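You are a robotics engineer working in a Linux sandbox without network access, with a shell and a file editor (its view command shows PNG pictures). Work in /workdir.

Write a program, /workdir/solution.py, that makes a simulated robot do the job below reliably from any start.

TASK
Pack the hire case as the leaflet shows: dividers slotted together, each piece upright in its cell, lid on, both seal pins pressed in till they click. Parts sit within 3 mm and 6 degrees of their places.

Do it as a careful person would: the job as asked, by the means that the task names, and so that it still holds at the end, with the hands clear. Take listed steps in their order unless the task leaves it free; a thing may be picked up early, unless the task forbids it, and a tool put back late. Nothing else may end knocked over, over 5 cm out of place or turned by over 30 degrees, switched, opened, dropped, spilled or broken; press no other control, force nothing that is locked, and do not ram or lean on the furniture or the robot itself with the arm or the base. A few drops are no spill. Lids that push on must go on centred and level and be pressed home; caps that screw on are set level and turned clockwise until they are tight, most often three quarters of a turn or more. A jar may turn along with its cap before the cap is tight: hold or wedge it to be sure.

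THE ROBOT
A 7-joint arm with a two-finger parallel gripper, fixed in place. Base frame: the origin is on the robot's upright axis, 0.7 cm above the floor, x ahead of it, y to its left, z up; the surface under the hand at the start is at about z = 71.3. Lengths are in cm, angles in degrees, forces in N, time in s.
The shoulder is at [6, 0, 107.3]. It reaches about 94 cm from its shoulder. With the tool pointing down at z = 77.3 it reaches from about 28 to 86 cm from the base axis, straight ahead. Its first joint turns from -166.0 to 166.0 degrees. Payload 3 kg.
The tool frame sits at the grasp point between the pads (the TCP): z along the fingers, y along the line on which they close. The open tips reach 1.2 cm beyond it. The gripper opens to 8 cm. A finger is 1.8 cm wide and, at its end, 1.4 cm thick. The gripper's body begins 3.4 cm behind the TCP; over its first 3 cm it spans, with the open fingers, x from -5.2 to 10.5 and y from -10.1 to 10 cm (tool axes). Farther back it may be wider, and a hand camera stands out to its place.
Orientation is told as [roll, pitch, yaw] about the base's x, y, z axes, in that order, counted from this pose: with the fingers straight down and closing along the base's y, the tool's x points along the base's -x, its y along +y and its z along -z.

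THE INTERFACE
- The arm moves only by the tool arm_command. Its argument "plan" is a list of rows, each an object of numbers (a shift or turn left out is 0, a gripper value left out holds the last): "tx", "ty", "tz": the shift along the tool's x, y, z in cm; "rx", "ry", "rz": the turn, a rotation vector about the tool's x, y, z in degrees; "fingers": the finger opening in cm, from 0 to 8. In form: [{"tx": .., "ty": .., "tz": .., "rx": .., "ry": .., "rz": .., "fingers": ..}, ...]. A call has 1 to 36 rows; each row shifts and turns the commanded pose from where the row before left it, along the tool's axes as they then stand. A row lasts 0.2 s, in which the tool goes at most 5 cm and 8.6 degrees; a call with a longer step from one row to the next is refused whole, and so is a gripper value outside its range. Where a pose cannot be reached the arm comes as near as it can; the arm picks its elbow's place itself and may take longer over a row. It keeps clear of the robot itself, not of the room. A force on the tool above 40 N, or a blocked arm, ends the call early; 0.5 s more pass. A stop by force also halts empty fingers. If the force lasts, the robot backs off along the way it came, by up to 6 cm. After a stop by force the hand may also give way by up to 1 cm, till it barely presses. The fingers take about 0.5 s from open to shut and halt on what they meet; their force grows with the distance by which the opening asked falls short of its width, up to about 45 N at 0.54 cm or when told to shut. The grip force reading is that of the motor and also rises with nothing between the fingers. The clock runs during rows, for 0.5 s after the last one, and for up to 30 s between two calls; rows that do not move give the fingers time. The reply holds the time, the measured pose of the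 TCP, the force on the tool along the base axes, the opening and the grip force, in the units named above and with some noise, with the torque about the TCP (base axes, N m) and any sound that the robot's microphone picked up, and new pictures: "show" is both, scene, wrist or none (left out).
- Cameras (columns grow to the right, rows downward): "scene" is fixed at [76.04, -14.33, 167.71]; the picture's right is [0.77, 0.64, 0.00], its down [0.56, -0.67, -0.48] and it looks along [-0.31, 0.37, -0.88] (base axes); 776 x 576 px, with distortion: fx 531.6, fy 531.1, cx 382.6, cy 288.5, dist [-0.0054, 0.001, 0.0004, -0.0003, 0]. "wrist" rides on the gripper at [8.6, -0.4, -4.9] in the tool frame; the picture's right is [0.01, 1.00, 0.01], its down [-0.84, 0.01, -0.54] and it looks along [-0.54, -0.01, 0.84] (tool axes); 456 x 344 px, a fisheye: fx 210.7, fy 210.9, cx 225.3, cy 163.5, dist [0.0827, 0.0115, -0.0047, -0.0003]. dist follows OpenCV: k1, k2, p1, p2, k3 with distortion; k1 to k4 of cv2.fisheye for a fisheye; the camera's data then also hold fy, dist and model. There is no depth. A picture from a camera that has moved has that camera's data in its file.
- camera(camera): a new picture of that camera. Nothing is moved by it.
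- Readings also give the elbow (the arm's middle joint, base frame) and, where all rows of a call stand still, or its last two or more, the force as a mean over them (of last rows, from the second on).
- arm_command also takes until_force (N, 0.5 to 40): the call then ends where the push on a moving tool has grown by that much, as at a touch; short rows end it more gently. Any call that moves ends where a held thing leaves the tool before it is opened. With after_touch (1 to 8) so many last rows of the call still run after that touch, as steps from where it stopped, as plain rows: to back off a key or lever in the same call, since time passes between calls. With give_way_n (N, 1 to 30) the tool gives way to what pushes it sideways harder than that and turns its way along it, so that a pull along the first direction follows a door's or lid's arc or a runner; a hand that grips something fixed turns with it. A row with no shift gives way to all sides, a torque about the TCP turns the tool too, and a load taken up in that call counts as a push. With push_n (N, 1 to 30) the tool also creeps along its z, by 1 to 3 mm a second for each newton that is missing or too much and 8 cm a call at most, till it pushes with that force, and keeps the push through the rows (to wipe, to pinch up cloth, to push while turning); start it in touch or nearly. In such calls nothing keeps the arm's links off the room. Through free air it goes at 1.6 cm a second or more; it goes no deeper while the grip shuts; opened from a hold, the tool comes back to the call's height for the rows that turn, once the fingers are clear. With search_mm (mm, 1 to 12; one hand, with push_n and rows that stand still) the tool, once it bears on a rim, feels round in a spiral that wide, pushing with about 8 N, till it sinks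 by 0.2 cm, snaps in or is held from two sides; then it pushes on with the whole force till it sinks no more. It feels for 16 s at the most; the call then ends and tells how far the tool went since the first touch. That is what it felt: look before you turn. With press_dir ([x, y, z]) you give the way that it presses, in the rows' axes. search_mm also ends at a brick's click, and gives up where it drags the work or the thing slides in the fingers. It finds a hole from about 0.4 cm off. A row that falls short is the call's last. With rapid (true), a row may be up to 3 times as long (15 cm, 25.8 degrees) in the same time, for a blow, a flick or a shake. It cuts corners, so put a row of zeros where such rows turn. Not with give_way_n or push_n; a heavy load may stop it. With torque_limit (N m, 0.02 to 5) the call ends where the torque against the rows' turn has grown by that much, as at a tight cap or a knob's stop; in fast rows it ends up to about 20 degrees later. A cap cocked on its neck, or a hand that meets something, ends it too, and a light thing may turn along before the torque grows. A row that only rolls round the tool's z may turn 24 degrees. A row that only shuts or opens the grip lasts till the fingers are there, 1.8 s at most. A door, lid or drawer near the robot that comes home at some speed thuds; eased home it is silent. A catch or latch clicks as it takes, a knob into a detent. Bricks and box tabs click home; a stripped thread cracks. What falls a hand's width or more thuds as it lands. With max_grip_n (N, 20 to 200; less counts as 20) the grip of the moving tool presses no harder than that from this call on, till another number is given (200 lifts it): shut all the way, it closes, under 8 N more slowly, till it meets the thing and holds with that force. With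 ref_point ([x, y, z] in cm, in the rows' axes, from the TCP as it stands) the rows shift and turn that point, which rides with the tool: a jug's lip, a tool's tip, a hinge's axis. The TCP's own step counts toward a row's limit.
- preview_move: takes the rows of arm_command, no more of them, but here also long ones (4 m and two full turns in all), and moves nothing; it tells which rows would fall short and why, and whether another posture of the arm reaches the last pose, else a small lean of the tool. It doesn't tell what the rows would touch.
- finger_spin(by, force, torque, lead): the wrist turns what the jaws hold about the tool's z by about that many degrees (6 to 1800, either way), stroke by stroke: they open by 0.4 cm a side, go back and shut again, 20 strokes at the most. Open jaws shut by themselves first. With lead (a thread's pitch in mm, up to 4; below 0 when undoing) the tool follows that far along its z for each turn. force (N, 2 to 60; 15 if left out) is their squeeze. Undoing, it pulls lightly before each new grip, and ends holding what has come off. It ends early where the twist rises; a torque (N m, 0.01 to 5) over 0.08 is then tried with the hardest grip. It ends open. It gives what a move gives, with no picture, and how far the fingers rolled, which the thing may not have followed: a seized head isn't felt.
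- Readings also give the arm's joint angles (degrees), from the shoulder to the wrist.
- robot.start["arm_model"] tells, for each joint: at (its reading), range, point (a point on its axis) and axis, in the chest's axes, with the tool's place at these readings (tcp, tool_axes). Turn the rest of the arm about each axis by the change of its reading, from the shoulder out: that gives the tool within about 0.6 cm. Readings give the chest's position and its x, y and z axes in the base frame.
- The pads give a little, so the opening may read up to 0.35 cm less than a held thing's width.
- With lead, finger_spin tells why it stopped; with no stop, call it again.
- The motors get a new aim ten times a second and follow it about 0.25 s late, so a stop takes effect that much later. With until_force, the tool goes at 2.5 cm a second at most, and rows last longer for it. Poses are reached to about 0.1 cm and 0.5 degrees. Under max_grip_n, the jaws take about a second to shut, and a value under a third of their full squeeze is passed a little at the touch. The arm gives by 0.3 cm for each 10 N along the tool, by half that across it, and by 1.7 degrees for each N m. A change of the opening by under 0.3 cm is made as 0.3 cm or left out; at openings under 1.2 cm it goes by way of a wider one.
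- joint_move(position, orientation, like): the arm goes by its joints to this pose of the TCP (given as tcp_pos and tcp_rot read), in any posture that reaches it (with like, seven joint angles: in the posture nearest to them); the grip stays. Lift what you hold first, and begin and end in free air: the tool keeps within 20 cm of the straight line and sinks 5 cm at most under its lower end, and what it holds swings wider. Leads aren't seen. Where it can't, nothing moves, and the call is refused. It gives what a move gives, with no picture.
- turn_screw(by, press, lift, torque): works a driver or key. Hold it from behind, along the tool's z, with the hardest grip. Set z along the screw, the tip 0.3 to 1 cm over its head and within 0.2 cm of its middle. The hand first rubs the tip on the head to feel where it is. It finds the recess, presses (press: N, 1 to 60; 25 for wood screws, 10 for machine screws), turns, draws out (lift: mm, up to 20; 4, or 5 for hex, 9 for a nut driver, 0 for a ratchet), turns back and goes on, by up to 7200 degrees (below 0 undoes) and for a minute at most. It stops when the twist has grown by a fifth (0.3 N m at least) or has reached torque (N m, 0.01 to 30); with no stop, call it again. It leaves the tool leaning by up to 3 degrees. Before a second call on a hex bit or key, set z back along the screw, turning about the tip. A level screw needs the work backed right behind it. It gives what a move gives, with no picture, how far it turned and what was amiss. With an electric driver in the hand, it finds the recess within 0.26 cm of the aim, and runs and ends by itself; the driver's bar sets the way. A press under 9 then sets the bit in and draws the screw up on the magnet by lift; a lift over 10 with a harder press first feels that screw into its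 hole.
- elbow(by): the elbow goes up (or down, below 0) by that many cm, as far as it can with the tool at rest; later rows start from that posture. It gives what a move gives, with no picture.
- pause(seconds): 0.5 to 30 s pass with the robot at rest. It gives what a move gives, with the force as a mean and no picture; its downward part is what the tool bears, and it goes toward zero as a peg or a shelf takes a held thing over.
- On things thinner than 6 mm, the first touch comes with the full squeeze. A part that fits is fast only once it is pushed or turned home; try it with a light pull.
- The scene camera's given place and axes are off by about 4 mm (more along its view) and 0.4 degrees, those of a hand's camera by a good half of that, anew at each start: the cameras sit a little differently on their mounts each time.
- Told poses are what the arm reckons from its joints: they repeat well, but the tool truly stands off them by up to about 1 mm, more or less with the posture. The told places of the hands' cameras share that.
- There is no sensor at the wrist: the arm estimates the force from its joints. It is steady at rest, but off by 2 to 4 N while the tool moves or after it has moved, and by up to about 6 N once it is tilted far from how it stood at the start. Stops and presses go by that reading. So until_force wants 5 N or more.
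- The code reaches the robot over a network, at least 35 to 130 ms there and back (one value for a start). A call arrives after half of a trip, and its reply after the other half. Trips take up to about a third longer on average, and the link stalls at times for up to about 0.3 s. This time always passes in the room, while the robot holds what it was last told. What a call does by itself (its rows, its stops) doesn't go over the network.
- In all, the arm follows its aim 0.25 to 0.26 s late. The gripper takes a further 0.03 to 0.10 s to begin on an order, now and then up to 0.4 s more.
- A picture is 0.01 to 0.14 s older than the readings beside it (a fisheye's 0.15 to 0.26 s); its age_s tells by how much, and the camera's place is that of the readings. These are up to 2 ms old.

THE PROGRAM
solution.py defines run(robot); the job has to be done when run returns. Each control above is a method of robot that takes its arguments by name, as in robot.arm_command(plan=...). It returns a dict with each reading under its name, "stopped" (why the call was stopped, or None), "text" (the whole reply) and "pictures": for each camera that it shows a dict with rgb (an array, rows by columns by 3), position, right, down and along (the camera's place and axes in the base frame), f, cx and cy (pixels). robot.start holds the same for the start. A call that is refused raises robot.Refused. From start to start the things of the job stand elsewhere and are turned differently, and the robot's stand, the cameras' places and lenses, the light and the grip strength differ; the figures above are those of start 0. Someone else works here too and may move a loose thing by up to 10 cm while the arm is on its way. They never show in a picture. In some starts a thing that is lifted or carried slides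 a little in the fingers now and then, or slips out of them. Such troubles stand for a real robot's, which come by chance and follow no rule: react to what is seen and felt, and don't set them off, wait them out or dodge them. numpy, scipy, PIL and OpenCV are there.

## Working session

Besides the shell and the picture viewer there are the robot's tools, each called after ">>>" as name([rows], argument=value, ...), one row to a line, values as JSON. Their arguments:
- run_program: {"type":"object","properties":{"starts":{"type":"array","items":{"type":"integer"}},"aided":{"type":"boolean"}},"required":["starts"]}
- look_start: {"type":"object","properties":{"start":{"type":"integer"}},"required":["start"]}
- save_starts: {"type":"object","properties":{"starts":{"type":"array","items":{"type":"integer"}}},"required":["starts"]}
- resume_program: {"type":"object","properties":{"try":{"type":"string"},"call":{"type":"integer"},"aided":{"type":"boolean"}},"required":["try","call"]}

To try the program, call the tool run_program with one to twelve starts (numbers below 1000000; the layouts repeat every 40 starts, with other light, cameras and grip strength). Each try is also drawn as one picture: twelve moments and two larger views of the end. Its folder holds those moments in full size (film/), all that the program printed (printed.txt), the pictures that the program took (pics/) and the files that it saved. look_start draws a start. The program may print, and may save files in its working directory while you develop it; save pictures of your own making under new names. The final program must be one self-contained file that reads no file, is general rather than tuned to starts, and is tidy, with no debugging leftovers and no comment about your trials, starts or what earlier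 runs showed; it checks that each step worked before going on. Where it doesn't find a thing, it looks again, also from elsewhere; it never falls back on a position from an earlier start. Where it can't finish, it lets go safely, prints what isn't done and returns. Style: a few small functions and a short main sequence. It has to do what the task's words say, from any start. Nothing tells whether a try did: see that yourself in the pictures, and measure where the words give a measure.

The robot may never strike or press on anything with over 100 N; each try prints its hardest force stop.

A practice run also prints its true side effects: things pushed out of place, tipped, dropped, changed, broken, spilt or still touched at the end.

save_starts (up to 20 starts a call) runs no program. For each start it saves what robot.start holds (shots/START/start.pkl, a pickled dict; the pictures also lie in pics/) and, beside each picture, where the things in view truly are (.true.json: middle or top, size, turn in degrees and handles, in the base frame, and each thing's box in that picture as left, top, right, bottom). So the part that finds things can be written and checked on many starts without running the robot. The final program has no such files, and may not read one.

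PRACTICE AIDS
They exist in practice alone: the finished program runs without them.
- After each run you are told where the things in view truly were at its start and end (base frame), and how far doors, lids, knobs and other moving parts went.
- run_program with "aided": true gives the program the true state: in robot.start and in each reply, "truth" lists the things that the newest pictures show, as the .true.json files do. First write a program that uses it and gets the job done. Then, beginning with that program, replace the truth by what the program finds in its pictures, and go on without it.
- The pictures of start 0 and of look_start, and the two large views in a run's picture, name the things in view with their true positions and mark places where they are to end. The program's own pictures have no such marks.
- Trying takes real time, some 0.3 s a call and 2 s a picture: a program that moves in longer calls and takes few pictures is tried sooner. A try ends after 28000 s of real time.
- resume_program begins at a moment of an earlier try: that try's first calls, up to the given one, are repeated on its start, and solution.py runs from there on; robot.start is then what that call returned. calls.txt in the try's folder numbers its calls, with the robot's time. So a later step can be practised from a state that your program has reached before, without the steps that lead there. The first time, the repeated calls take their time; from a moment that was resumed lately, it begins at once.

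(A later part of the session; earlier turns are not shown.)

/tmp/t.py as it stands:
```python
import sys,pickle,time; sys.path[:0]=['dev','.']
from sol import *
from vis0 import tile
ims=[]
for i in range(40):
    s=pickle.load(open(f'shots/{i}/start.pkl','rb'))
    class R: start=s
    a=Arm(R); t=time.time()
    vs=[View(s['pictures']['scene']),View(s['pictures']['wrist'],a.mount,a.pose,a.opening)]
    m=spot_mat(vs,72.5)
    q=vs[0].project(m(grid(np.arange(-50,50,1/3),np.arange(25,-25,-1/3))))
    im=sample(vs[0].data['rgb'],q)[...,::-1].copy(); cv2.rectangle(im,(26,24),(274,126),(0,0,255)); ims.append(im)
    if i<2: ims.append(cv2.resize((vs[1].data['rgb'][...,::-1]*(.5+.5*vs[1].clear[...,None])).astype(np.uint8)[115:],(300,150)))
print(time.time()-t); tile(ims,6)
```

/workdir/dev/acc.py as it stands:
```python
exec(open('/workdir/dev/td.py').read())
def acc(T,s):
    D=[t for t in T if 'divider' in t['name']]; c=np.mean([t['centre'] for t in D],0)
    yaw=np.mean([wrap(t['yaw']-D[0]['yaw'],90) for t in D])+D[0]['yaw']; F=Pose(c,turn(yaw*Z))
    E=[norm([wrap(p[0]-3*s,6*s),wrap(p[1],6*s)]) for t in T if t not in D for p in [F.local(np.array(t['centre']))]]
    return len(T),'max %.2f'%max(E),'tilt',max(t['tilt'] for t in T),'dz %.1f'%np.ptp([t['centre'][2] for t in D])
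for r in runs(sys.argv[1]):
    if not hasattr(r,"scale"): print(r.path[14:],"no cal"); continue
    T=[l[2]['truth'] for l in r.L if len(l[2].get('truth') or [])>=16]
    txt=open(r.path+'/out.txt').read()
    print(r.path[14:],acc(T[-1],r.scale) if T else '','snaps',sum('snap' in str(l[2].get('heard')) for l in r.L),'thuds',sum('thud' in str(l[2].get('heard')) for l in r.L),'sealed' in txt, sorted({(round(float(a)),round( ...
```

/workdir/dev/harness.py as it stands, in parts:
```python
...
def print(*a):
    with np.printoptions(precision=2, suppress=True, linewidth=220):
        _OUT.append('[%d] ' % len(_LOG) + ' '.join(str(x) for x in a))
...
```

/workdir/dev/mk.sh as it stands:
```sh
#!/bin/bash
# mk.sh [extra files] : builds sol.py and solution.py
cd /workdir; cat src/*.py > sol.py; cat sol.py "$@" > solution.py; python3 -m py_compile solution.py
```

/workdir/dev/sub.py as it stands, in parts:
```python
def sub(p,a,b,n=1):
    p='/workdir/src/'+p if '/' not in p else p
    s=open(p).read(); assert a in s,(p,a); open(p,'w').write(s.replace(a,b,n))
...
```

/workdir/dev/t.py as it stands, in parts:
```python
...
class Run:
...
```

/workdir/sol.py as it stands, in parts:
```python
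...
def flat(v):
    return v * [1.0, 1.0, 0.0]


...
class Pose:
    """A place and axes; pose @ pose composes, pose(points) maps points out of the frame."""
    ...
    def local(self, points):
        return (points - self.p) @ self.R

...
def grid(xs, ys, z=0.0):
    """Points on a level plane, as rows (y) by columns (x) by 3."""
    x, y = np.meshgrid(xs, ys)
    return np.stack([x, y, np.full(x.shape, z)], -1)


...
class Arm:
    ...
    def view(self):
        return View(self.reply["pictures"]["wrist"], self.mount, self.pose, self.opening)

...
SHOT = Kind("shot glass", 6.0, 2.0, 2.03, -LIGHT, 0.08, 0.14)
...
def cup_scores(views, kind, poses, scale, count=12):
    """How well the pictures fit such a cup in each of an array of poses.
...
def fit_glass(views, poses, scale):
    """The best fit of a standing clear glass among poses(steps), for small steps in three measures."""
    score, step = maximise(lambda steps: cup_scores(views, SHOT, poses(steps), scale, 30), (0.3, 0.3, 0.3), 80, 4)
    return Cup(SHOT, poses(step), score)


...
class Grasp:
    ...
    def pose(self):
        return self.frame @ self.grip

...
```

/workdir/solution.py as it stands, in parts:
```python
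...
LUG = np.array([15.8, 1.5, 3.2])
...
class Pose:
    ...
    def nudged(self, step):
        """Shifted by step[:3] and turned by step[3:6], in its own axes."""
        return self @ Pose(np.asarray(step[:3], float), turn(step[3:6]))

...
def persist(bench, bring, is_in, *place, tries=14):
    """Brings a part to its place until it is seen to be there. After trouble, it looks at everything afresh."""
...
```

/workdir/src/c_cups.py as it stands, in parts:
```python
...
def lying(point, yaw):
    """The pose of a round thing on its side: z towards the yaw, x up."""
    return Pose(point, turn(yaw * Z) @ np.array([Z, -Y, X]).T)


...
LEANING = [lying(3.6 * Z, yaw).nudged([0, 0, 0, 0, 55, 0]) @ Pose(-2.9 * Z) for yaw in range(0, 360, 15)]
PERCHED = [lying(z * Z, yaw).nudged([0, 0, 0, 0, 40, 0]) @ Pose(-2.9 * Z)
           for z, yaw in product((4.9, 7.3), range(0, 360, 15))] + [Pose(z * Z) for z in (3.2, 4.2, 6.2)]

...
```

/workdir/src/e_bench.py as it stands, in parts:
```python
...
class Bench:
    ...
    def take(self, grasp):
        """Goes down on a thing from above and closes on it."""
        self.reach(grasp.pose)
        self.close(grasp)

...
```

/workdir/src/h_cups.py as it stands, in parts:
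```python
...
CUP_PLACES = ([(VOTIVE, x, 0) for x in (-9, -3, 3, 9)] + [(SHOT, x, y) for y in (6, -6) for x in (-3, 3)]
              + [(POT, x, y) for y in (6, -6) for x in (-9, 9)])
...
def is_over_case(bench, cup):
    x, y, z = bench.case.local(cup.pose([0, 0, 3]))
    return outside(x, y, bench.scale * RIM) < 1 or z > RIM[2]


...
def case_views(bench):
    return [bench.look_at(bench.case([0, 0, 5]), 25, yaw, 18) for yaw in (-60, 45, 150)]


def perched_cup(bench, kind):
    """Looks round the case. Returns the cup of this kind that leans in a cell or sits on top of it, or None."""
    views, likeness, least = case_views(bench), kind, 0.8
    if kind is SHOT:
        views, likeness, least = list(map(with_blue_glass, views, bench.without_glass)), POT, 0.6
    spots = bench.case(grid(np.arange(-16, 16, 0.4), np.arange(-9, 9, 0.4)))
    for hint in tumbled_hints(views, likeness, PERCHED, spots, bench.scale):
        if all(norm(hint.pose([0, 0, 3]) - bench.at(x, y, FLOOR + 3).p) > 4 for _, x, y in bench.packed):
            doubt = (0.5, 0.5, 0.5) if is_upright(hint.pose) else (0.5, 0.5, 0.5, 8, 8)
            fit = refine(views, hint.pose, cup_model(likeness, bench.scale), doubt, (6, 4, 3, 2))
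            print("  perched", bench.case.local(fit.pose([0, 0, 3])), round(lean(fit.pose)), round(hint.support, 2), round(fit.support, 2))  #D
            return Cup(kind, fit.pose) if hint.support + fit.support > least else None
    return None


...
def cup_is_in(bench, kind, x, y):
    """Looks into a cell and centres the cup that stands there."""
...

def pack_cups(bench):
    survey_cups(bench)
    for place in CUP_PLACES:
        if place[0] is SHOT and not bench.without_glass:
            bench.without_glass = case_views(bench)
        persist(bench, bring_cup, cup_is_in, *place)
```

```bash
cd /workdir && cat > /tmp/h2.py <<'E'
exec(open('/workdir/dev/td.py').read())
cv2.setNumThreads(1)
for name in sys.argv[1:]:
    r=Run(name)
    ids=[i for i in r.idx if 'case_views' in r.L[i][3]]
    groups=[ids[k:k+3] for k in range(0,len(ids),3)]
    print(name)
    B=[r.view(i) for i in groups[0]]
    for g in groups[1:5]:
        V=[r.view(i) for i in g]
        T=[(r.case.local(np.array(t['centre'])).round(1).tolist(),t['tilt']) for t in r.L[g[-1]][2]['truth'] if 'shot' in t['name'] and r.case.local(np.array(t['centre']))[2]>4]
        spots=r.case(grid(np.arange(-17,17,0.3),np.arange(-10,10,0.3)))
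        tops=Pose(np.array([spots+r.scale*z*Z for z in (3.2,4.3,6.3)]))
        gain=cup_scores(V,SHOT,tops,r.scale)-cup_scores(B,SHOT,tops,r.scale).clip(0)/2
        p=tops.p.reshape(-1,3)[gain.argmax()]
        f=fit_glass(V,lambda s:Pose(p+flat(s)),r.scale)
        print(g[0],T,r.case.local(f.pose.p).round(1),gain.max().round(2),round(float(f.support),2),cup_scores(B,SHOT,Pose(f.pose.p[None]),r.scale,30).round(2),flush=True)
E
time python3 /tmp/h2.py 064_start162 064_start163 064_start158 064_start159
```

```text
064_start162
341 [([10.1, 0.7, 8.3], 50)] [8.  4.8 4.3] 0.23 0.36 [0.29]
568 [([10.7, -7.9, 7.4], 0)] [10.8 -8.   4.3] 0.37 0.42 [-0.15]
651 [([10.7, -7.9, 7.4], 0)] [10.8 -7.9  4.3] 0.39 0.44 [-0.13]
722 [([10.7, -7.9, 7.4], 0)] [10.9 -7.9  4.3] 0.37 0.43 [-0.14]
064_start163
487 [([15.4, -0.6, 6.5], 0)] [15.4 -0.7  3.3] 0.52 0.55 [-0.04]
561 [([15.4, -0.6, 6.5], 0)] [15.4 -0.7  3.3] 0.54 0.56 [-0.04]
636 [([15.4, -0.6, 6.5], 0)] [15.4 -0.7  3.3] 0.53 0.55 [-0.04]
715 [([15.4, -0.6, 6.5], 0)] [15.4 -0.7  3.3] 0.51 0.54 [-0.04]
064_start158
435 [([2.6, -6.5, 4.8], 49)] [3.1 5.8 6.1] 0.29 0.33 [0.13]
485 [([2.6, -6.5, 4.8], 49)] [3.2 5.9 6.1] 0.25 0.31 [0.16]
064_start159
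426 [([2.9, -6.4, 5.0], 47)] [-8.2 -0.4  6.2] 0.22 0.42 [0.4]
583 [([8.3, -6.0, 4.9], 52), ([2.5, -6.4, 5.0], 46)] [3.6 5.2 3.2] 0.25 0.33 [0.22]
816 [([8.4, -6.6, 5.0], 53)] [3.4 6.1 6.2] 0.25 0.34 [0.23]
real	0m24.629s
user	0m23.517s
sys	0m1.250s
```

```bash
cd /workdir && cat src/e_bench.py src/i_lid.py; cat dev/inj_glass.py
```

```text
# ---------------------------------------------------------------- keeping clear of things

TRAVEL_HEIGHT = 15.0
DETOUR = 20.0       # the cost of a grasp that only serves to move a thing to where it can be taken

# In the mat's frame: the middle of its clips for the dividers, its two tubes, and a fence past the table's ends.
STORE = np.array([-27.6, -9.9, 0.0])
TUBES = np.vstack([ring(0.8, z, 12) + [x, -12.1, 0] for x in (-3.38, 3.38) for z in (0.6, 1.2, 1.8, 2.45)])
FENCE = np.array([(side * x, y, z) for side, x, y, z in
                  product((1, -1), range(57, 79, 3), range(-36, 45, 3), range(1, 20, 3)) if x == 57 or z == 19])


@dataclass
class Grasp:
    frame: Pose         # the thing's pose
    grip: Pose          # the tool's pose in that frame
    width: float
    slack: float        # by how much the fingers open wider
    cost: float = 0.0
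    thing: object = None

    @property
    def pose(self):
        return self.frame @ self.grip

    @property
    def opening(self):
        return self.width + self.slack


def hand_boxes(opening):
    """The hand as boxes in the tool's frame, by their ranges in x, y and z; the fingers' come first."""
    inner = opening / 2
    finger = [(0.9, FINGER_THICKNESS, (-0.5, TIP)), (1.0, 1.8, (-1.2, -0.5)),
              (1.1, 2.3, (-2, -1.2)), (1.1, 2.7, (-3.7, -2))]
    boxes = [[(-half, half), sorted([side * inner, side * (inner + thick)]), zs]
             for half, thick, zs in finger for side in (-1, 1)]
    return np.array(boxes + [[(-2.2, 2.2), (-10.1, 10.1), (-5, -3.6)], [(-3.2, 3.2), (-10.1, 10.1), (-11, -5)],
                             [(-5.3, 11.4), (-2.5, 2.5), (-11, -5.1)], [(-5.5, 5.5), (-5.5, 5.5), (-28, -11)]])


def wrist_gap(pose, cloud, ground):
    """How far the wrist and the forearm's end beside it stay off the points and the ground, wherever the elbow is."""
    along, centres = pose.R[:, 2], []
    for aside in (-18, 18):
        axle = unit(np.cross(forearm(pose, aside)[:, 0], along))
        wrist = pose.p - WRIST_BEHIND * along - WRIST_ASIDE * np.cross(along, axle)
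        centres += [wrist, wrist + 11.5 * axle]
    return min(norm(cloud - centre).min(initial=centre[2] - ground) - 5.5 for centre in centres)


def gaps(pose, opening, cloud, ground):
    """How far each finger and the hand's body, which is given extra room, stay off the points and the ground."""
    boxes = hand_boxes(opening)
    points = pose.local(cloud[norm(cloud - pose([0, 0, -8])) < 23])
    out = np.abs(points[:, None] - boxes.mean(2)) - np.ptp(boxes, axis=2) / 2
    lowest = pose.p[2] + np.sum(np.min(boxes * pose.R[2, :, None], 2), 1)
    free = np.minimum(np.min(norm(out.clip(0)) + out.max(2).clip(None, 0), 0, initial=9.0), 4 * (lowest - ground))
    return np.array([free[:8:2].min(), free[1:8:2].min(), min(free[8:].min() - 0.3, wrist_gap(pose, cloud, ground))])


def block_cloud(x, y, z, rows=1.25):
    """Points on the sides and the top of a block that stands round the origin."""
    xs, ys = (np.linspace(-half, half, int(half / 0.3) + 2) for half in (x, y))
    top = grid(xs, ys, z)
    border = np.vstack([top[0], top[-1], top[:, 0], top[:, -1]])
    return np.vstack([top[::2, ::2].reshape(-1, 3)] + [border - drop * Z for drop in np.arange(0, z, rows)])


def cup_cloud(cup, scale):
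    height = cup.kind.height
    rings = [ring(CUP_RADIUS, z, 24) for z in np.linspace(0.5, height, 5)] + [ring(1.0, height, 6)]
    return cup.pose(scale * np.vstack(rings))


class Bench:
    """What is known of the things on the table, and the moves that keep clear of them."""

    def __init__(self, robot):
        self.arm = Arm(robot)
        self.scale = 1.0
        self.mat = self.case = self.leaflet = self.lid = None
        self.dividers, self.cups, self.pins = [], [], []        # the loose ones
        self.packed = set()                     # the kinds and cells of the cups in the case
        self.without_glass = []                 # views of the case before clear glass has come near it
        self.held = None                        # the grasp of what is in the hand
        self.tried = []                         # the places and tool poses chosen since the last part was packed
        self.last_trouble = "a part isn't seen in its place"

    @property
    def store(self):
        return self.mat @ Pose(self.scale * STORE)

    def obstacles(self, but=None):
        scale = self.scale
        parts = [self.store(scale * (block_cloud(0.5, 5.8, CLIP_HEIGHT) + x * X)) for x in (CLIP_X, -CLIP_X)]
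        parts += [self.mat(FENCE), self.mat(scale * TUBES)]
        parts += [pin(solid) for pin in self.pins for solid in pin_solids(scale)]
        if self.case:
            parts += [self.case(scale * block_cloud(*size)) for size in (RIM, LEDGE, LUG)]
        if self.lid:
            parts += [self.lid(scale * block_cloud(*size)) for size in (LID, HANDLE, (*LUG[:2], TAB_THICKNESS))]
        if self.leaflet:
            width, height = LEAFLET_SIZE
            parts += [self.leaflet(grid(np.arange(-1.5, width + 2) - width / 2, np.arange(height), 0.3).reshape(-1, 3))]
        parts += [d.pose(scale * block_cloud(d.length / 2, WALL / 2, DIVIDER_HEIGHT, 0.32 if d.fallen else 1.25))
                  for d in self.dividers if d is not but]
        cups = self.cups + [Cup(kind, self.at(x, y, FLOOR)) for kind, x, y in self.packed]
        return np.vstack(parts + [cup_cloud(cup, scale) for cup in cups if cup is not but])

    def ground(self, point, margin=0.0):
        """The point below this one on the lid or the mat, both widened by the margin, or on the table."""
        if self.lid:
            (x, y, z), size = self.lid.local(point), self.scale * LID
            if outside(x, y, size) < margin and z > size[2] - 0.5:
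                return self.lid([x, y, size[2]])
        return on_ground(point, self.mat, self.scale, margin)

    def at(self, x, y, z=0.0, yaw=0.0):
        """A pose that is given in the case's frame and in nominal lengths."""
        return self.case.nudged([*self.scale * np.array([x, y, z]), 0, 0, yaw])

    def route(self, pose, lowest=TRAVEL_HEIGHT):
        """The lowest way to the pose on which the hand stays clear."""
        cloud = self.obstacles()
        cloud = cloud[cloud[:, 2] > self.mat.p[2] + lowest - 7]
        for height in self.mat.p[2] + lowest + np.array([0, 5, 10, 16]):
            poses = self.arm.route(pose, height)
            if all(gaps(step, 8, cloud, 0).min() > 1 for step in poses if step.p[2] > height - 0.1):
                break
        return poses

    def unwind(self):
        """Takes the hand up into the open, as far as the joints allow, and gives the arm its usual posture there."""
        in_the_open = from_polar([outward(self.mat.p), 42, self.mat.p[2] + 35, 0, 0, 0])
        for _ in range(6):
            with suppress(OutOfReach):
                self.arm.follow(self.arm.route(in_the_open, self.mat.p[2] + 26))
                break
        self.arm.unwind(in_the_open)
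        print("  unwound", self.arm.reply["joint angles"])  #D

    def go(self, pose, fingers=None, lowest=TRAVEL_HEIGHT, show="none"):
        rest = [pose] * 2 * (show != "none")
        try:
            self.arm.follow(self.route(pose, lowest) + rest, fingers, show)
        except OutOfReach:
            self.unwind()
            self.arm.follow(self.route(pose, lowest) + rest, fingers, show)

    def look_from(self, pose, fingers=None):
        if self.arm.is_wound_up(pose) and not self.held:
            self.unwind()
        self.go(pose, fingers, show="wrist")
        self.arm.trim()
        return self.arm.view()

    def look_at(self, target, distance, yaw=0, slant=4):
        """A view of the target, with the fingers out of the way; the yaw counts from the arm's heading."""
        cloud, fingers = self.obstacles(), None if self.held else 8
        for pose in self.arm.vantages(target, distance, yaw, slant):
            if strain(pose) < 1.2 and gaps(pose, 8, cloud, self.mat.p[2] + 7).min() > 2:
                return self.look_from(pose, fingers)
        return self.look_from(within_reach(Pose(target + 28 * Z, hand(outward(target)))), fingers)

    def look_along(self, frame, distance, slant=4, period=360):
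        """A view of a frame's origin with the camera facing along its x or, with a period of 180, against it."""
        middle = np.mean(YAW_RANGE)
        return self.look_at(frame.p, distance, wrap(frame.yaw - outward(frame.p) - middle, period) + middle, slant)

    def free_spots(self, cloud):
        """Level frames on the mat with room round them, turned every way, and how unhandy each is."""
        for spot in self.mat(self.scale * grid(np.arange(-28, 37, 4), np.arange(-11, 12, 3.6))).reshape(-1, 3):
            room = norm(flat(cloud - spot)).min()
            for yaw in range(0, 360 * (room > 4), 30):
                yield Pose(spot, turn(yaw * Z) @ self.mat.R), 10 / room + abs(norm(flat(spot - SHOULDER)) - 48) / 15

    def choose(self, grasps, room, least=0.05, but=None):
        """The cheapest grasp in reach with the least gap round the hand; less than room counts against it."""
        def effort(grasp):
            pose = grasp.pose
            earlier = [old for place, old in self.tried if norm(place - grasp.frame.p) < 1]
            repeats = sum(norm(pose.p - old.p) + 3 * np.abs(pose.R - old.R).max() < 1 for old in earlier)
            return grasp.cost + strain(pose) + 6 * len(earlier) + 4 * repeats ** 2

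        cloud, rated = self.obstacles(but), []
        for cost, grasp in sorted(((effort(grasp), grasp) for grasp in grasps), key=lambda pair: pair[0]):
            if cost == np.inf or len(rated) >= 12 and cost > rated[11][0]:
                break
            tips = grasp.pose([[0, side * (grasp.opening + FINGER_THICKNESS) / 2, TIP] for side in (1, -1)])
            free = gaps(grasp.pose, grasp.opening, cloud, max(self.ground(tip, 1.3)[2] for tip in tips))
            if free[:2].min() > least and free[2] > 0.05:
                cost += 3 * np.sum(np.maximum(1 - free / room, 0) ** 2)
                rated = sorted(rated + [(cost, grasp)], key=lambda pair: pair[0])
        for _, grasp in rated[:12]:
            if self.arm.can_follow(self.route(grasp.pose)):
                self.tried.append((grasp.frame.p, grasp.pose))
                return grasp
        raise NoRoom("the hand has no room")

    def above(self, pose, height=TRAVEL_HEIGHT):
        return within_reach(pose.shifted((self.mat.p[2] + height - pose.p[2]) * Z))

    def lower(self, pose):
        """Feels its way down to the pose, making up for the arm's lag on the last stretch."""
        arm = self.arm
        if not arm.feel(pose.shifted(2 * Z)):
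            return False
        return arm.feel(pose.shifted(0.7 * flat(arm.aim.p - arm.pose.p)), step=0.3)

    def reach(self, pose):
        if not self.lower(pose) and self.arm.pose.p[2] > pose.p[2] + 0.35:
            raise Trouble("something is in the hand's way")

    def skim(self, depth):
        """Goes deeper, but stays just clear of what the fingertips meet."""
        if depth > 0 and self.arm.sink(depth):
            self.arm.shift(0.17 * Z)

    def take(self, grasp):
        """Goes down on a thing from above and closes on it."""
        self.reach(grasp.pose)
        self.close(grasp)

    def close(self, grasp):
        """Closes on a thing. Where the fingers meet anything else, the hand gives way and lets go at once."""
        arm, self.held = self.arm, grasp
        with suppress(Trouble):
            arm.close_on(grasp.width)
        if arm.reply["stopped"] or not self.holding() or arm.opening > 1.1 * grasp.width + 0.15:
            print("  missed", arm.opening, arm.reply["stopped"], arm.force)  #D
            arm.shift(arm.pose.p - arm.aim.p)
            self.release(grasp.slack)
            raise Trouble("the fingers missed")
        error = grasp.pose.inverse() @ arm.pose
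        kept = Pose(error.p * [1, 0, 1], turn(turn_vector(error.R) * Y))    # the pads square up the rest
        self.held = replace(grasp, grip=grasp.grip @ kept)

    def draw_in(self, size):
        """Brings a thing that was taken at the mat's edge in over the mat, as far as there is room, and rights it."""
        frame, cloud = self.held.frame, self.obstacles()
        if not -1.8 < past_mat(frame.p, self.mat, self.scale) < 4.5:
            return
        axes = turn(swing(frame.R[:, 2], Z) * is_upright(frame)) @ frame.R
        steps = [step for step in grid(*[np.arange(-6, 7)] * 2, MAT_THICKNESS).reshape(-1, 3)
                 if all(norm(flat(cloud - frame.p - share * step)).min() > size + 0.4 for share in (0.4, 0.7, 1))]
        costs = [max(past_mat(frame.p + step, self.mat, self.scale) + 2.2, 0) + norm(step) / 5 for step in steps]
        with suppress(NoRoom):
            self.held = self.choose([replace(self.held, frame=Pose(frame.p + step, axes), cost=cost)
                                     for step, cost in zip(steps, costs)], 1.0)
            print("  drawn in", self.case.R.T @ (self.held.frame.p - frame.p))  #D
            self.arm.feel(self.arm.aim.shifted(1.4 * Z))
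            self.arm.feel(self.held.pose.shifted(0.8 * Z))

    def lift(self):
        """Raises what was taken, but lets go of it where it is caught on something."""
        if not self.arm.feel(within_reach(self.arm.aim.shifted(3 * Z)), 13):
            self.release(self.held.slack)
            raise Trouble("a part is caught")

    def holding(self):
        return self.arm.opening > squeeze(self.held.width) + 0.1 and "left the tool" not in self.arm.reply["text"]

    def load(self):
        """The pose of the thing in the hand."""
        return self.arm.pose @ self.held.grip.inverse()

    def set_down(self, place, gap=0.4, force=6, beyond=0.8):
        """Lowers the thing in the hand until it rests. Returns how far over its place that is."""
        if self.lower((place @ self.held.grip).shifted(gap * Z)):
            self.arm.sink(gap + beyond, force, 0.15)
        print("  down", place.local(self.load().p), turn_vector(place.R.T @ self.load().R), self.arm.opening)  #D
        return self.load().p[2] - place.p[2]

    def seat(self, place, tolerance):
        """Lowers the thing in the hand into a close fit, trying a little to each side. Returns whether it went in."""
        for aside in (0 * X, 0.2 * X, -0.2 * X, 0.2 * Y, -0.2 * Y):
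            if self.set_down(place @ Pose(aside), gap=1.6, force=12, beyond=0.2) < tolerance:
                return True
            self.arm.shift(1.5 * Z)
        return False

    def release(self, slack=1.2):
        width, self.held = max(self.held.width, self.arm.opening), None
        self.arm.grip(width + min(slack, 0.4), width + slack)
        self.arm.shift(3 * Z)

    def put_back(self):
        """Rests the thing in the hand at its grasp's frame."""
        self.go(self.above(self.held.pose, 12))
        self.set_down(self.held.frame, 1.2)

    def regrip(self):
        """Takes the thing in the hand afresh, in case it has slid or turned in the fingers."""
        self.put_back()
        self.arm.grip(self.held.width + 0.5)
        self.arm.feel(self.held.pose, step=0.3)
        self.close(self.held)
        self.lift()

    def let_go(self):
        """Puts down what is still in the hand, and raises the hand."""
        if self.held and self.holding() and norm(self.arm.pose.p - self.held.pose.p) > 0.5:
            self.put_back()
        if self.held:
            self.release(self.held.slack)
        self.go(self.above(self.arm.aim, max(TRAVEL_HEIGHT, self.arm.aim.p[2] - self.mat.p[2])))

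    def put_aside(self, then):
        """Sets the thing in the hand down where there is room for one of the next grasps, in their frame's attitude."""
        def hindrance(pose):
            return min(strain(pose), 10) + 10 * (gaps(pose, held.opening, cloud, self.mat.p[2])[2] < 0.1)

        held, cloud = replace(self.held, slack=1.6), self.obstacles()
        places = [(spot @ then[0].frame, cost) for spot, cost in self.free_spots(cloud)]
        places = [(at, cost + hindrance(at @ held.grip)) for at, cost in places]
        grasps = [replace(grasp, frame=at, cost=grasp.cost + cost) for at, cost in places for grasp in then]
        place = self.choose(grasps, 2).frame
        self.tried.pop()
        turns = {by: Pose(place.p, turn(by * Z) @ place.R) for by in range(-180, 180, 15)}
        self.held = self.choose([replace(held, frame=at, cost=abs(by) / 15) for by, at in turns.items()], 0.1, -1)
        print("  aside", self.case.local(self.held.frame.p), polar(self.held.pose).round())  #D
        place = self.held.frame
        self.lift()
        self.let_go()
        return place

    def press(self, spot, proud, force):
        """Presses a thing that stands proud down to the spot with shut fingers. Returns what is left, and any sound."""
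        arm = self.arm
        home = min((spot @ Pose(TIP * Z, hand(yaw)) for yaw in (0, 180)), key=strain)
        self.go(home.shifted((proud + 4) * Z), fingers=0)
        self.lower(home.shifted((proud + 0.6) * Z))
        arm.sink(proud + 2, force, 0.15)
        left, sound = arm.pose.p[2] - home.p[2], str(arm.reply.get("heard"))
        print("  pressed", home.local(arm.pose.p), sound)  #D
        arm.shift(4 * Z)
        return left, sound

    def track_case(self, views):
        """Updates the case's pose; where the views don't show it at its place, looks for it from higher up."""
        model = case_model(self.scale)
        fit = refine(views, self.case, model, (0.3, 0.3, 0, 0, 0, 1), (5, 3, 2))
        if norm(fit.pose.p - self.case.p) > 0.12 or fit.support < 0.6: print("  track", self.case.local(fit.pose.p), round(fit.pose.yaw - self.case.yaw, 2), round(fit.support, 2))  #D
        if fit.support < 0.55:
            views = [self.look_at(self.case.p, 36), self.look_at(self.case.p, 28, 90)]
            fit = best_fit(views, [self.case, spot_case(views, self.case)], model, (1, 1, 0, 0, 0, 3), (8, 5, 3, 2))
            print("  track again", self.case.local(fit.pose.p), round(fit.pose.yaw - self.case.yaw, 2), round(fit.support, 2))  #D
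        if fit.support < 0.4:
            raise Trouble("the case isn't to be seen")
        self.case = fit.pose


# ---------------------------------------------------------------- step 4: the lid

LID_DOUBT = (0.3, 0.3, 0.3, 2, 2, 1)


def lid_grasps(lid, scale):
    """Grasps of the handle by its sides or, less good, by its ends."""
    for yaw, pitch in product((0, 90, 180, 270), (3, 12, -12, 24, 36)):
        grip = Pose((scale * (LID[2] + 0.5) + TIP) * Z, hand(yaw, pitch))
        by_ends = yaw in (90, 270)
        yield Grasp(lid, grip, 2 * scale * HANDLE[0 if by_ends else 1], 2.4, abs(pitch) / 12 + 4 * by_ends)


def take_lid(bench):
    """Lifts the lid by its handle, first drawing its tab out from under the case's ledge."""
    arm, scale = bench.arm, bench.scale
    views = locate_lid(bench)
    grasp = bench.choose(lid_grasps(bench.lid, scale), 0.3)
    views.append(bench.look_from(bench.above(grasp.pose, 15), fingers=8))
    fit = refine(views, bench.lid, lid_model(scale), (0.3, 0.3, 0.1, 0.5, 0.5, 1), (3, 2))
    if refine(views[-1:], fit.pose, lid_model(scale), (0.1, 0.1), (2,)).support < 0.4:
        raise Trouble("the lid has moved")
    bench.go(bench.above(grasp.pose, 11), fingers=grasp.opening)
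    bench.take(replace(grasp, frame=fit.pose))
    away = 3 * unit(flat(fit.pose.p - bench.case.p)) * (bench.case.local(fit.pose.p)[2] < 1)
    bench.lid = bench.held.frame = fit.pose.shifted(away)
    for step in (0.8 * Z, away + 0.2 * Z, 4 * Z):
        arm.feel(within_reach(arm.aim.shifted(step)), 10)
    bench.go(bench.above(arm.aim, 20))


def bring_lid(bench):
    bench.track_case([bench.look_at(bench.case([0, 0, 4]), 22, yaw) for yaw in (-80, 80)])
    take_lid(bench)
    places = [bench.at(0, 0, LEDGE[2], yaw) for yaw in (0, 180)]
    place = min(places, key=lambda at: abs(wrap(at.yaw - bench.load().yaw)) / 90 + strain(at @ bench.held.grip))
    bench.go((place @ bench.held.grip).shifted(7 * Z), lowest=20)
    if not bench.seat(place, 0.7):
        bench.let_go()
        for cup in CUP_PLACES:
            cup_is_in(bench, *cup)
        raise Trouble("the lid doesn't go on")
    bench.release(2.4)


def lid_is_on(bench):
    place = bench.at(0, 0, LEDGE[2])
    views = [bench.look_at(bench.case([0, 0, 6]), 22, yaw) for yaw in (90, 0)]
    fit = refine(views, place, lid_model(bench.scale), LID_DOUBT, (5, 3, 2))
    print("  lid on", place.local(fit.pose.p), turn_vector(place.R.T @ fit.pose.R), round(fit.support, 2))  #D
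    if fit.support > 0.55:
        bench.lid = fit.pose
    return fit.support > 0.55 and norm(fit.pose.p - place.p) < 0.5 and lean(fit.pose) < 1.8


def close_case(bench):
    persist(bench, bring_lid, lid_is_on)


_bring_cup, _dropped = bring_cup, set()
def bring_cup(bench, kind, x, y):
    n = CUP_PLACES.index((kind, x, y))
    rng = np.random.default_rng(int(abs(bench.mat.p[0]) * 1e4) + n)
    if n == 8: raise RuntimeError("the test ends here")
    if n in _dropped or n not in (4, 6, 7):
        return _bring_cup(bench, kind, x, y)
    _dropped.add(n)
    take_cup(bench, kind)
    a, b, h = {4: (rng.uniform(-9, 9), rng.uniform(-3.5, 3.5), 12.5), 6: (rng.choice([-9, 9]) + rng.choice([-1.6, 1.6]), rng.choice([-6, 6]) + rng.uniform(-1.5, 1.5), 12),
               7: (14.6, rng.uniform(-0.6, 0.6), 9.0) if rng.random() < 0.5 else (3 + rng.choice([-1.6, 1.6]), -6.5, 11)}[n]
    over = bench.above(Pose(bench.at(a, b).p, bench.held.frame.R) @ bench.held.grip, 14)
    bench.go(over); bench.arm.sink(14 - h)
    bench.release()
    print("DROP", kind.name, round(a, 1), round(b, 1))
    bench.look_at(bench.case([0, 0, 5]), 30, 0, 10)
    for t in bench.arm.reply["truth"]:
        c = np.array(t["centre"])
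        if t["name"] == kind.name and all(norm(c - bench.at(a, b, 3.3).p) > 1 for _, a, b in bench.packed) and outside(*bench.case.local(c)[:2], RIM) < 4:
            print("TRUE", bench.case.local(c), t["tilt"])
    raise Trouble("let go for practice")
```

```bash
cd /workdir && cat > /tmp/e1.py <<'E'
exec(open('/workdir/dev/sub.py').read())
sub('h_cups.py','''def perched_cup(bench, kind):
    """Looks round the case. Returns the cup of this kind that leans in a cell or sits on top of it, or None."""
    views, likeness, least = case_views(bench), kind, 0.8
    if kind is SHOT:
''','''def glass_on_top(bench, views):
    """The clear glass that has come to stand on the case or on a packed piece, or None."""
    def news(poses):
        now, then = (cup_scores(pictures, SHOT, poses, bench.scale) for pictures in (views, bench.without_glass))
        return now - then.clip(0) / 2

    spots = [grid(np.arange(-16, 16, 0.3), np.arange(-10, 10, 0.3), z) for z in PERCHES]
    spots = bench.case(bench.scale * np.reshape(spots, (-1, 3)))
    scores = news(Pose(spots))
    cup = fit_glass(views, lambda steps: Pose(spots[scores.argmax()] + flat(steps)), bench.scale)
    print("  on top", bench.case.local(cup.pose.p), round(scores.max(), 2), round(cup.support, 2))  #D
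    return cup if scores.max() > 0.33 else None


def perched_cup(bench, kind):
    """Looks round the case. Returns the cup of this kind that leans in a cell or sits on top of it, or None."""
    views, likeness, least = case_views(bench), kind, 0.8
    if kind is SHOT:
        if cup := glass_on_top(bench, views):
            return cup
''')
sub('c_cups.py','''PERCHED = [lying(z * Z, yaw).nudged([0, 0, 0, 0, 40, 0]) @ Pose(-2.9 * Z)
           for z, yaw in product((4.9, 7.3), range(0, 360, 15))] + [Pose(z * Z) for z in (3.2, 4.2, 6.2)]''','''PERCHES = (LUG[2], 4.3, 6.2)        # the heights of the case's lugs, of its cells and of packed cups
PERCHED = [lying(z * Z, yaw).nudged([0, 0, 0, 0, 40, 0]) @ Pose(-2.9 * Z)
           for z, yaw in product((4.9, 7.3), range(0, 360, 15))] + [Pose(z * Z) for z in PERCHES]''')
sub('h_cups.py','''    bench.take(replace(grasp, frame=fit.pose))
    if bench.arm.opening < grasp.width - 0.7:''','''    bench.case_stirred |= is_over_case(bench, grasp.thing)
    bench.take(replace(grasp, frame=fit.pose))
    if bench.arm.opening < grasp.width - 0.7:''')
sub('h_cups.py','''def pack_cups(bench):''','''def centre_cups(bench):
    for place in CUP_PLACES:
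        with suppress(Trouble):
            cup_is_in(bench, *place)


def pack_cups(bench):''')
sub('h_cups.py','''        persist(bench, bring_cup, cup_is_in, *place)
''','''        persist(bench, bring_cup, cup_is_in, *place)
    if bench.case_stirred:
        centre_cups(bench)
''')
sub('i_lid.py','''        for cup in CUP_PLACES:
            cup_is_in(bench, *cup)
''','''        centre_cups(bench)
''')
sub('e_bench.py','''        self.held = None  ''','''        self.case_stirred = False               # whether a fallen cup was fetched from among the packed ones
        self.held = None  ''')
E
python3 /tmp/e1.py && sed -i 's/if n == 8: raise RuntimeError("the test ends here")/if n == 12: raise RuntimeError("the test ends here")/' dev/inj_glass.py && dev/mk.sh dev/inj_glass.py dev/harness.py && python3 -c "import ast;ast.parse(open('solution.py').read())"; df -h /workdir | tail -1
```

```text
/dev/vda        252G   13G   69G  17% /
```

>>> run_program(starts=[162,163], aided=true)

```text
start 162: the program ran to its end; ended at 4394 s after 1277 calls; force stops 0; side effects: none; picture: runs/065_start162/film.png
truly, at the start (base frame, cm): long divider middle [17.8, 44.6, 74.3], turned 130.0 degrees; long divider middle [19.8, 46.3, 74.3], turned 130.0 degrees; short divider middle [13.6, 38.6, 74.3], turned 133.0 degrees; short divider middle [13.9, 41.3, 74.3], turned 130.0 degrees; short divider middle [15.8, 43.0, 74.3], turned 130.0 degrees; shot glass middle [44.8, 7.0, 75.3], turned -14.0 degrees; shot glass middle [59.5, 35.4, 75.0], turned -49.0 degrees; shot glass middle [67.1, 26.5, 75.0], turned -80.0 degrees; shot glass middle [69.3, 2.4, 75.3], turned 77.0 degrees; votive glass middle [45.6, -5.7, 75.0], turned -16.0 degrees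; votive glass middle [61.6, 16.2, 75.2], turned -75.0 degrees; votive glass middle [37.6, 7.3, 75.2], turned -137.0 degrees; votive glass middle [76.3, -2.7, 74.7], turned 136.0 degrees; sauce pot middle [58.1, -16.2, 74.6], turned 156.0 degrees; sauce pot middle [61.0, 0.0, 75.1], turned 82.0 degrees; sauce pot middle [80.1, 10.8, 74.9], turned -31.0 degrees
truly, at the end (base frame, cm): long divider middle [43.8, 26.9, 74.7], turned 129.0 degrees; long divider middle [48.2, 30.8, 74.7], turned 129.0 degrees; short divider middle [49.7, 24.3, 74.7], turned 41.0 degrees; short divider middle [42.3, 33.4, 74.7], turned 40.0 degrees; short divider middle [46.0, 28.9, 74.7], turned 40.0 degrees; shot glass middle [48.8, 34.9, 75.7], turned 11.0 degrees; shot glass middle [43.3, 22.8, 75.7], turned 91.0 degrees; shot glass middle [39.5, 27.4, 75.7], turned -38.0 degrees; shot glass middle [52.5, 30.4, 75.7], turned 120.0 degrees; votive glass middle [40.4, 35.7, 75.6], turned 42.0 degrees; votive glass middle [44.1, 31.2, 75.6], turned -35.0 degrees; votive glass middle [51.7, 22.0, 75.6], turned -97.0 degrees; votive glass middle [47.9, 26.5, 75.6], turned -122.0 degrees; sauce pot middle [56.3, 25.8, 75.5], turned -134.0 degrees; sauce pot middle [35.8, 31.9, 75.5], turned 152.0 degrees; sauce pot middle [44.9, 39.5, 75.5], turned -6.0 degrees
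cpu 446 calls 1278 pics 680

start 163: the program ran to its end; ended at 2622 s after 837 calls; force stops 0; side effects: none; picture: runs/065_start163/film.png
truly, at the start (base frame, cm): long divider middle [9.3, 52.1, 74.0], turned 136.0 degrees; long divider middle [11.2, 54.0, 74.0], turned 136.0 degrees; short divider middle [3.7, 46.3, 74.0], turned 136.0 degrees; short divider middle [5.5, 48.2, 74.0], turned 136.0 degrees; short divider middle [7.4, 50.1, 74.0], turned 136.0 degrees; shot glass middle [43.4, 14.4, 75.1], turned -24.0 degrees; shot glass middle [54.1, 23.2, 75.1], turned 179.0 degrees; shot glass middle [55.6, -0.3, 75.1], turned 34.0 degrees; shot glass middle [53.9, 13.0, 75.1], turned -144.0 degrees; votive glass middle [60.9, 22.1, 75.0], turned 119.0 degrees; votive glass middle [51.0, -0.5, 75.0], turned -123.0 degrees; votive glass middle [59.0, 36.7, 75.0], turned 39.0 degrees; votive glass middle [60.0, 29.0, 75.0], turned -19.0 degrees; sauce pot middle [50.1, 5.5, 74.9], turned -20.0 degrees; sauce pot middle [66.6, 4.5, 74.7], turned 42.0 degrees; sauce pot middle [31.9, 21.1, 74.9], turned 5.0 degrees
truly, at the end (base frame, cm): long divider middle [42.2, 40.5, 74.4], turned 135.0 degrees; long divider middle [37.8, 36.1, 74.4], turned 135.0 degrees; short divider middle [40.0, 38.3, 74.4], turned 45.0 degrees; short divider middle [35.7, 42.7, 74.4], turned 45.0 degrees; short divider middle [44.4, 33.9, 74.4], turned 46.0 degrees; shot glass middle [33.4, 36.0, 75.5], turned 55.0 degrees; shot glass middle [46.7, 40.4, 75.5], turned -167.0 degrees; shot glass middle [37.9, 31.7, 75.5], turned 48.0 degrees; shot glass middle [42.4, 44.8, 75.5], turned -158.0 degrees; votive glass middle [42.2, 36.1, 75.4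], turned 176.0 degrees; votive glass middle [46.6, 31.6, 75.4], turned -3.0 degrees; votive glass middle [37.9, 40.4, 75.4], turned 84.0 degrees; votive glass middle [33.5, 44.9, 75.4], turned -5.0 degrees; sauce pot middle [42.1, 27.2, 75.3], turned 22.0 degrees; sauce pot middle [29.1, 40.5, 75.3], turned 177.0 degrees; sauce pot middle [51.0, 36.0, 75.3], turned 5.0 degrees
cpu 228 calls 838 pics 387
```

```bash
cd /workdir && for r in runs/065_start162 runs/065_start163; do echo == $r; grep -n "DROP\|TRUE\|perched\|on top\|TROUBLE\|Stopped\|packed" $r/out.txt | cut -c1-160 | head -40; done; python3 dev/acc.py '065*'; dev/mk.sh dev/harness.py; cp -r src src_v065
```

```text
== runs/065_start162
54:[267] DROP shot glass -3.9 -2.4
55:[268] TRUE [-3.78 -6.28  5.02] 46
56:[268] TROUBLE let go for practice
85:[338]   on top [3.19 0.48 3.17] 0.22 0.44
86:[338]   perched [-3.6  -6.55  5.36] 46 0.4 0.32
103:[413] DROP shot glass -7.4 -4.9
104:[414] TRUE [-9.33 -5.19  4.92] 46
105:[414] TROUBLE let go for practice
138:[503]   on top [2.97 6.02 6.13] 0.26 0.34
139:[503]   perched [-8.8  -4.37  5.62] 0 0.43 0.2
144:[516] TROUBLE the fingers missed
160:[561] TROUBLE something is in the hand's way
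185:[629] TROUBLE stopped in row 7: the held thing left the tool; the commanded pose is now the measured one
214:[721] DROP shot glass 4.6 -6.5
215:[722] TRUE [ 2.58 -6.45  4.82] 47
216:[722] TROUBLE let go for practice
240:[797] TROUBLE the fingers missed
264:[864]   on top [-3.46 -5.3   3.17] 0.25 0.32
265:[864]   perched [ 2.35 -6.34  4.7 ] 56 0.39 0.25
269:[873] TROUBLE something is in the hand's way
290:[929]   on top [3.2  0.39 6.13] 0.26 0.44
291:[929]   perched [ 2.3  -6.38  5.23] 49 0.4 0.23
354:[1134] TROUBLE stopped in row 9: the held thing left the tool; the commanded pose is now the measured one
376:[1225] TROUBLE stopped in row 7: the held thing left the tool; the commanded pose is now the measured one
388:[1276] The case is packed and sealed.
== runs/065_start163
59:[281] DROP shot glass -6.0 -3.4
60:[282] TRUE [-6.24 -3.53  7.48] 0
61:[282] TROUBLE let go for practice
86:[345]   on top [-6.21 -3.65  4.44] 0.27 0.29
87:[345]   perched [-6.22 -3.59  7.8 ] 0 0.47 0.31
102:[412] DROP shot glass 10.6 7.2
103:[413] TRUE [10.09  6.59  3.48] 0
104:[413] TROUBLE let go for practice
132:[502] DROP shot glass 14.6 -0.4
133:[503] TRUE [15.24 -0.27  6.48] 0
134:[503] TROUBLE let go for practice
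159:[570]   on top [15.19 -0.33  3.31] 0.54 0.54
176:[639] TROUBLE the fingers missed
182:[659] TROUBLE stopped in row 5: the held thing left the tool; the commanded pose is now the measured one
234:[836] The case is packed and sealed.
065_start162 (16, 'max 0.14', 'tilt', 0, 'dz 0.0') snaps 2 thuds 1 True [(-20, -23), (1, -19)]
065_start163 (16, 'max 0.23', 'tilt', 0, 'dz 0.0') snaps 2 thuds 0 True [(-1, -20), (15, -19)]
```

```bash
cd /workdir && ls runs | tail -3 && grep -c "let go for practice" solution.py; tail -5 solution.py; diff -r src src_v065 && echo same
```

```text
064_start163
065_start162
065_start163
0
    except Exception:
        _OUT.append(_tb.format_exc()); _b.print(_OUT[-1][-500:])
    finally:
        _OUT.append('cpu %.0f calls %d pics %d' % (_time.process_time() - t0, len(_LOG), sum(len(l[2]['pictures']) for l in _LOG)))
        _pk.dump(_LOG, open('log.pkl', 'wb')); open('out.txt', 'w').write('\n'.join(_OUT) + '\n'); _b.print(_OUT[-1])
same
```

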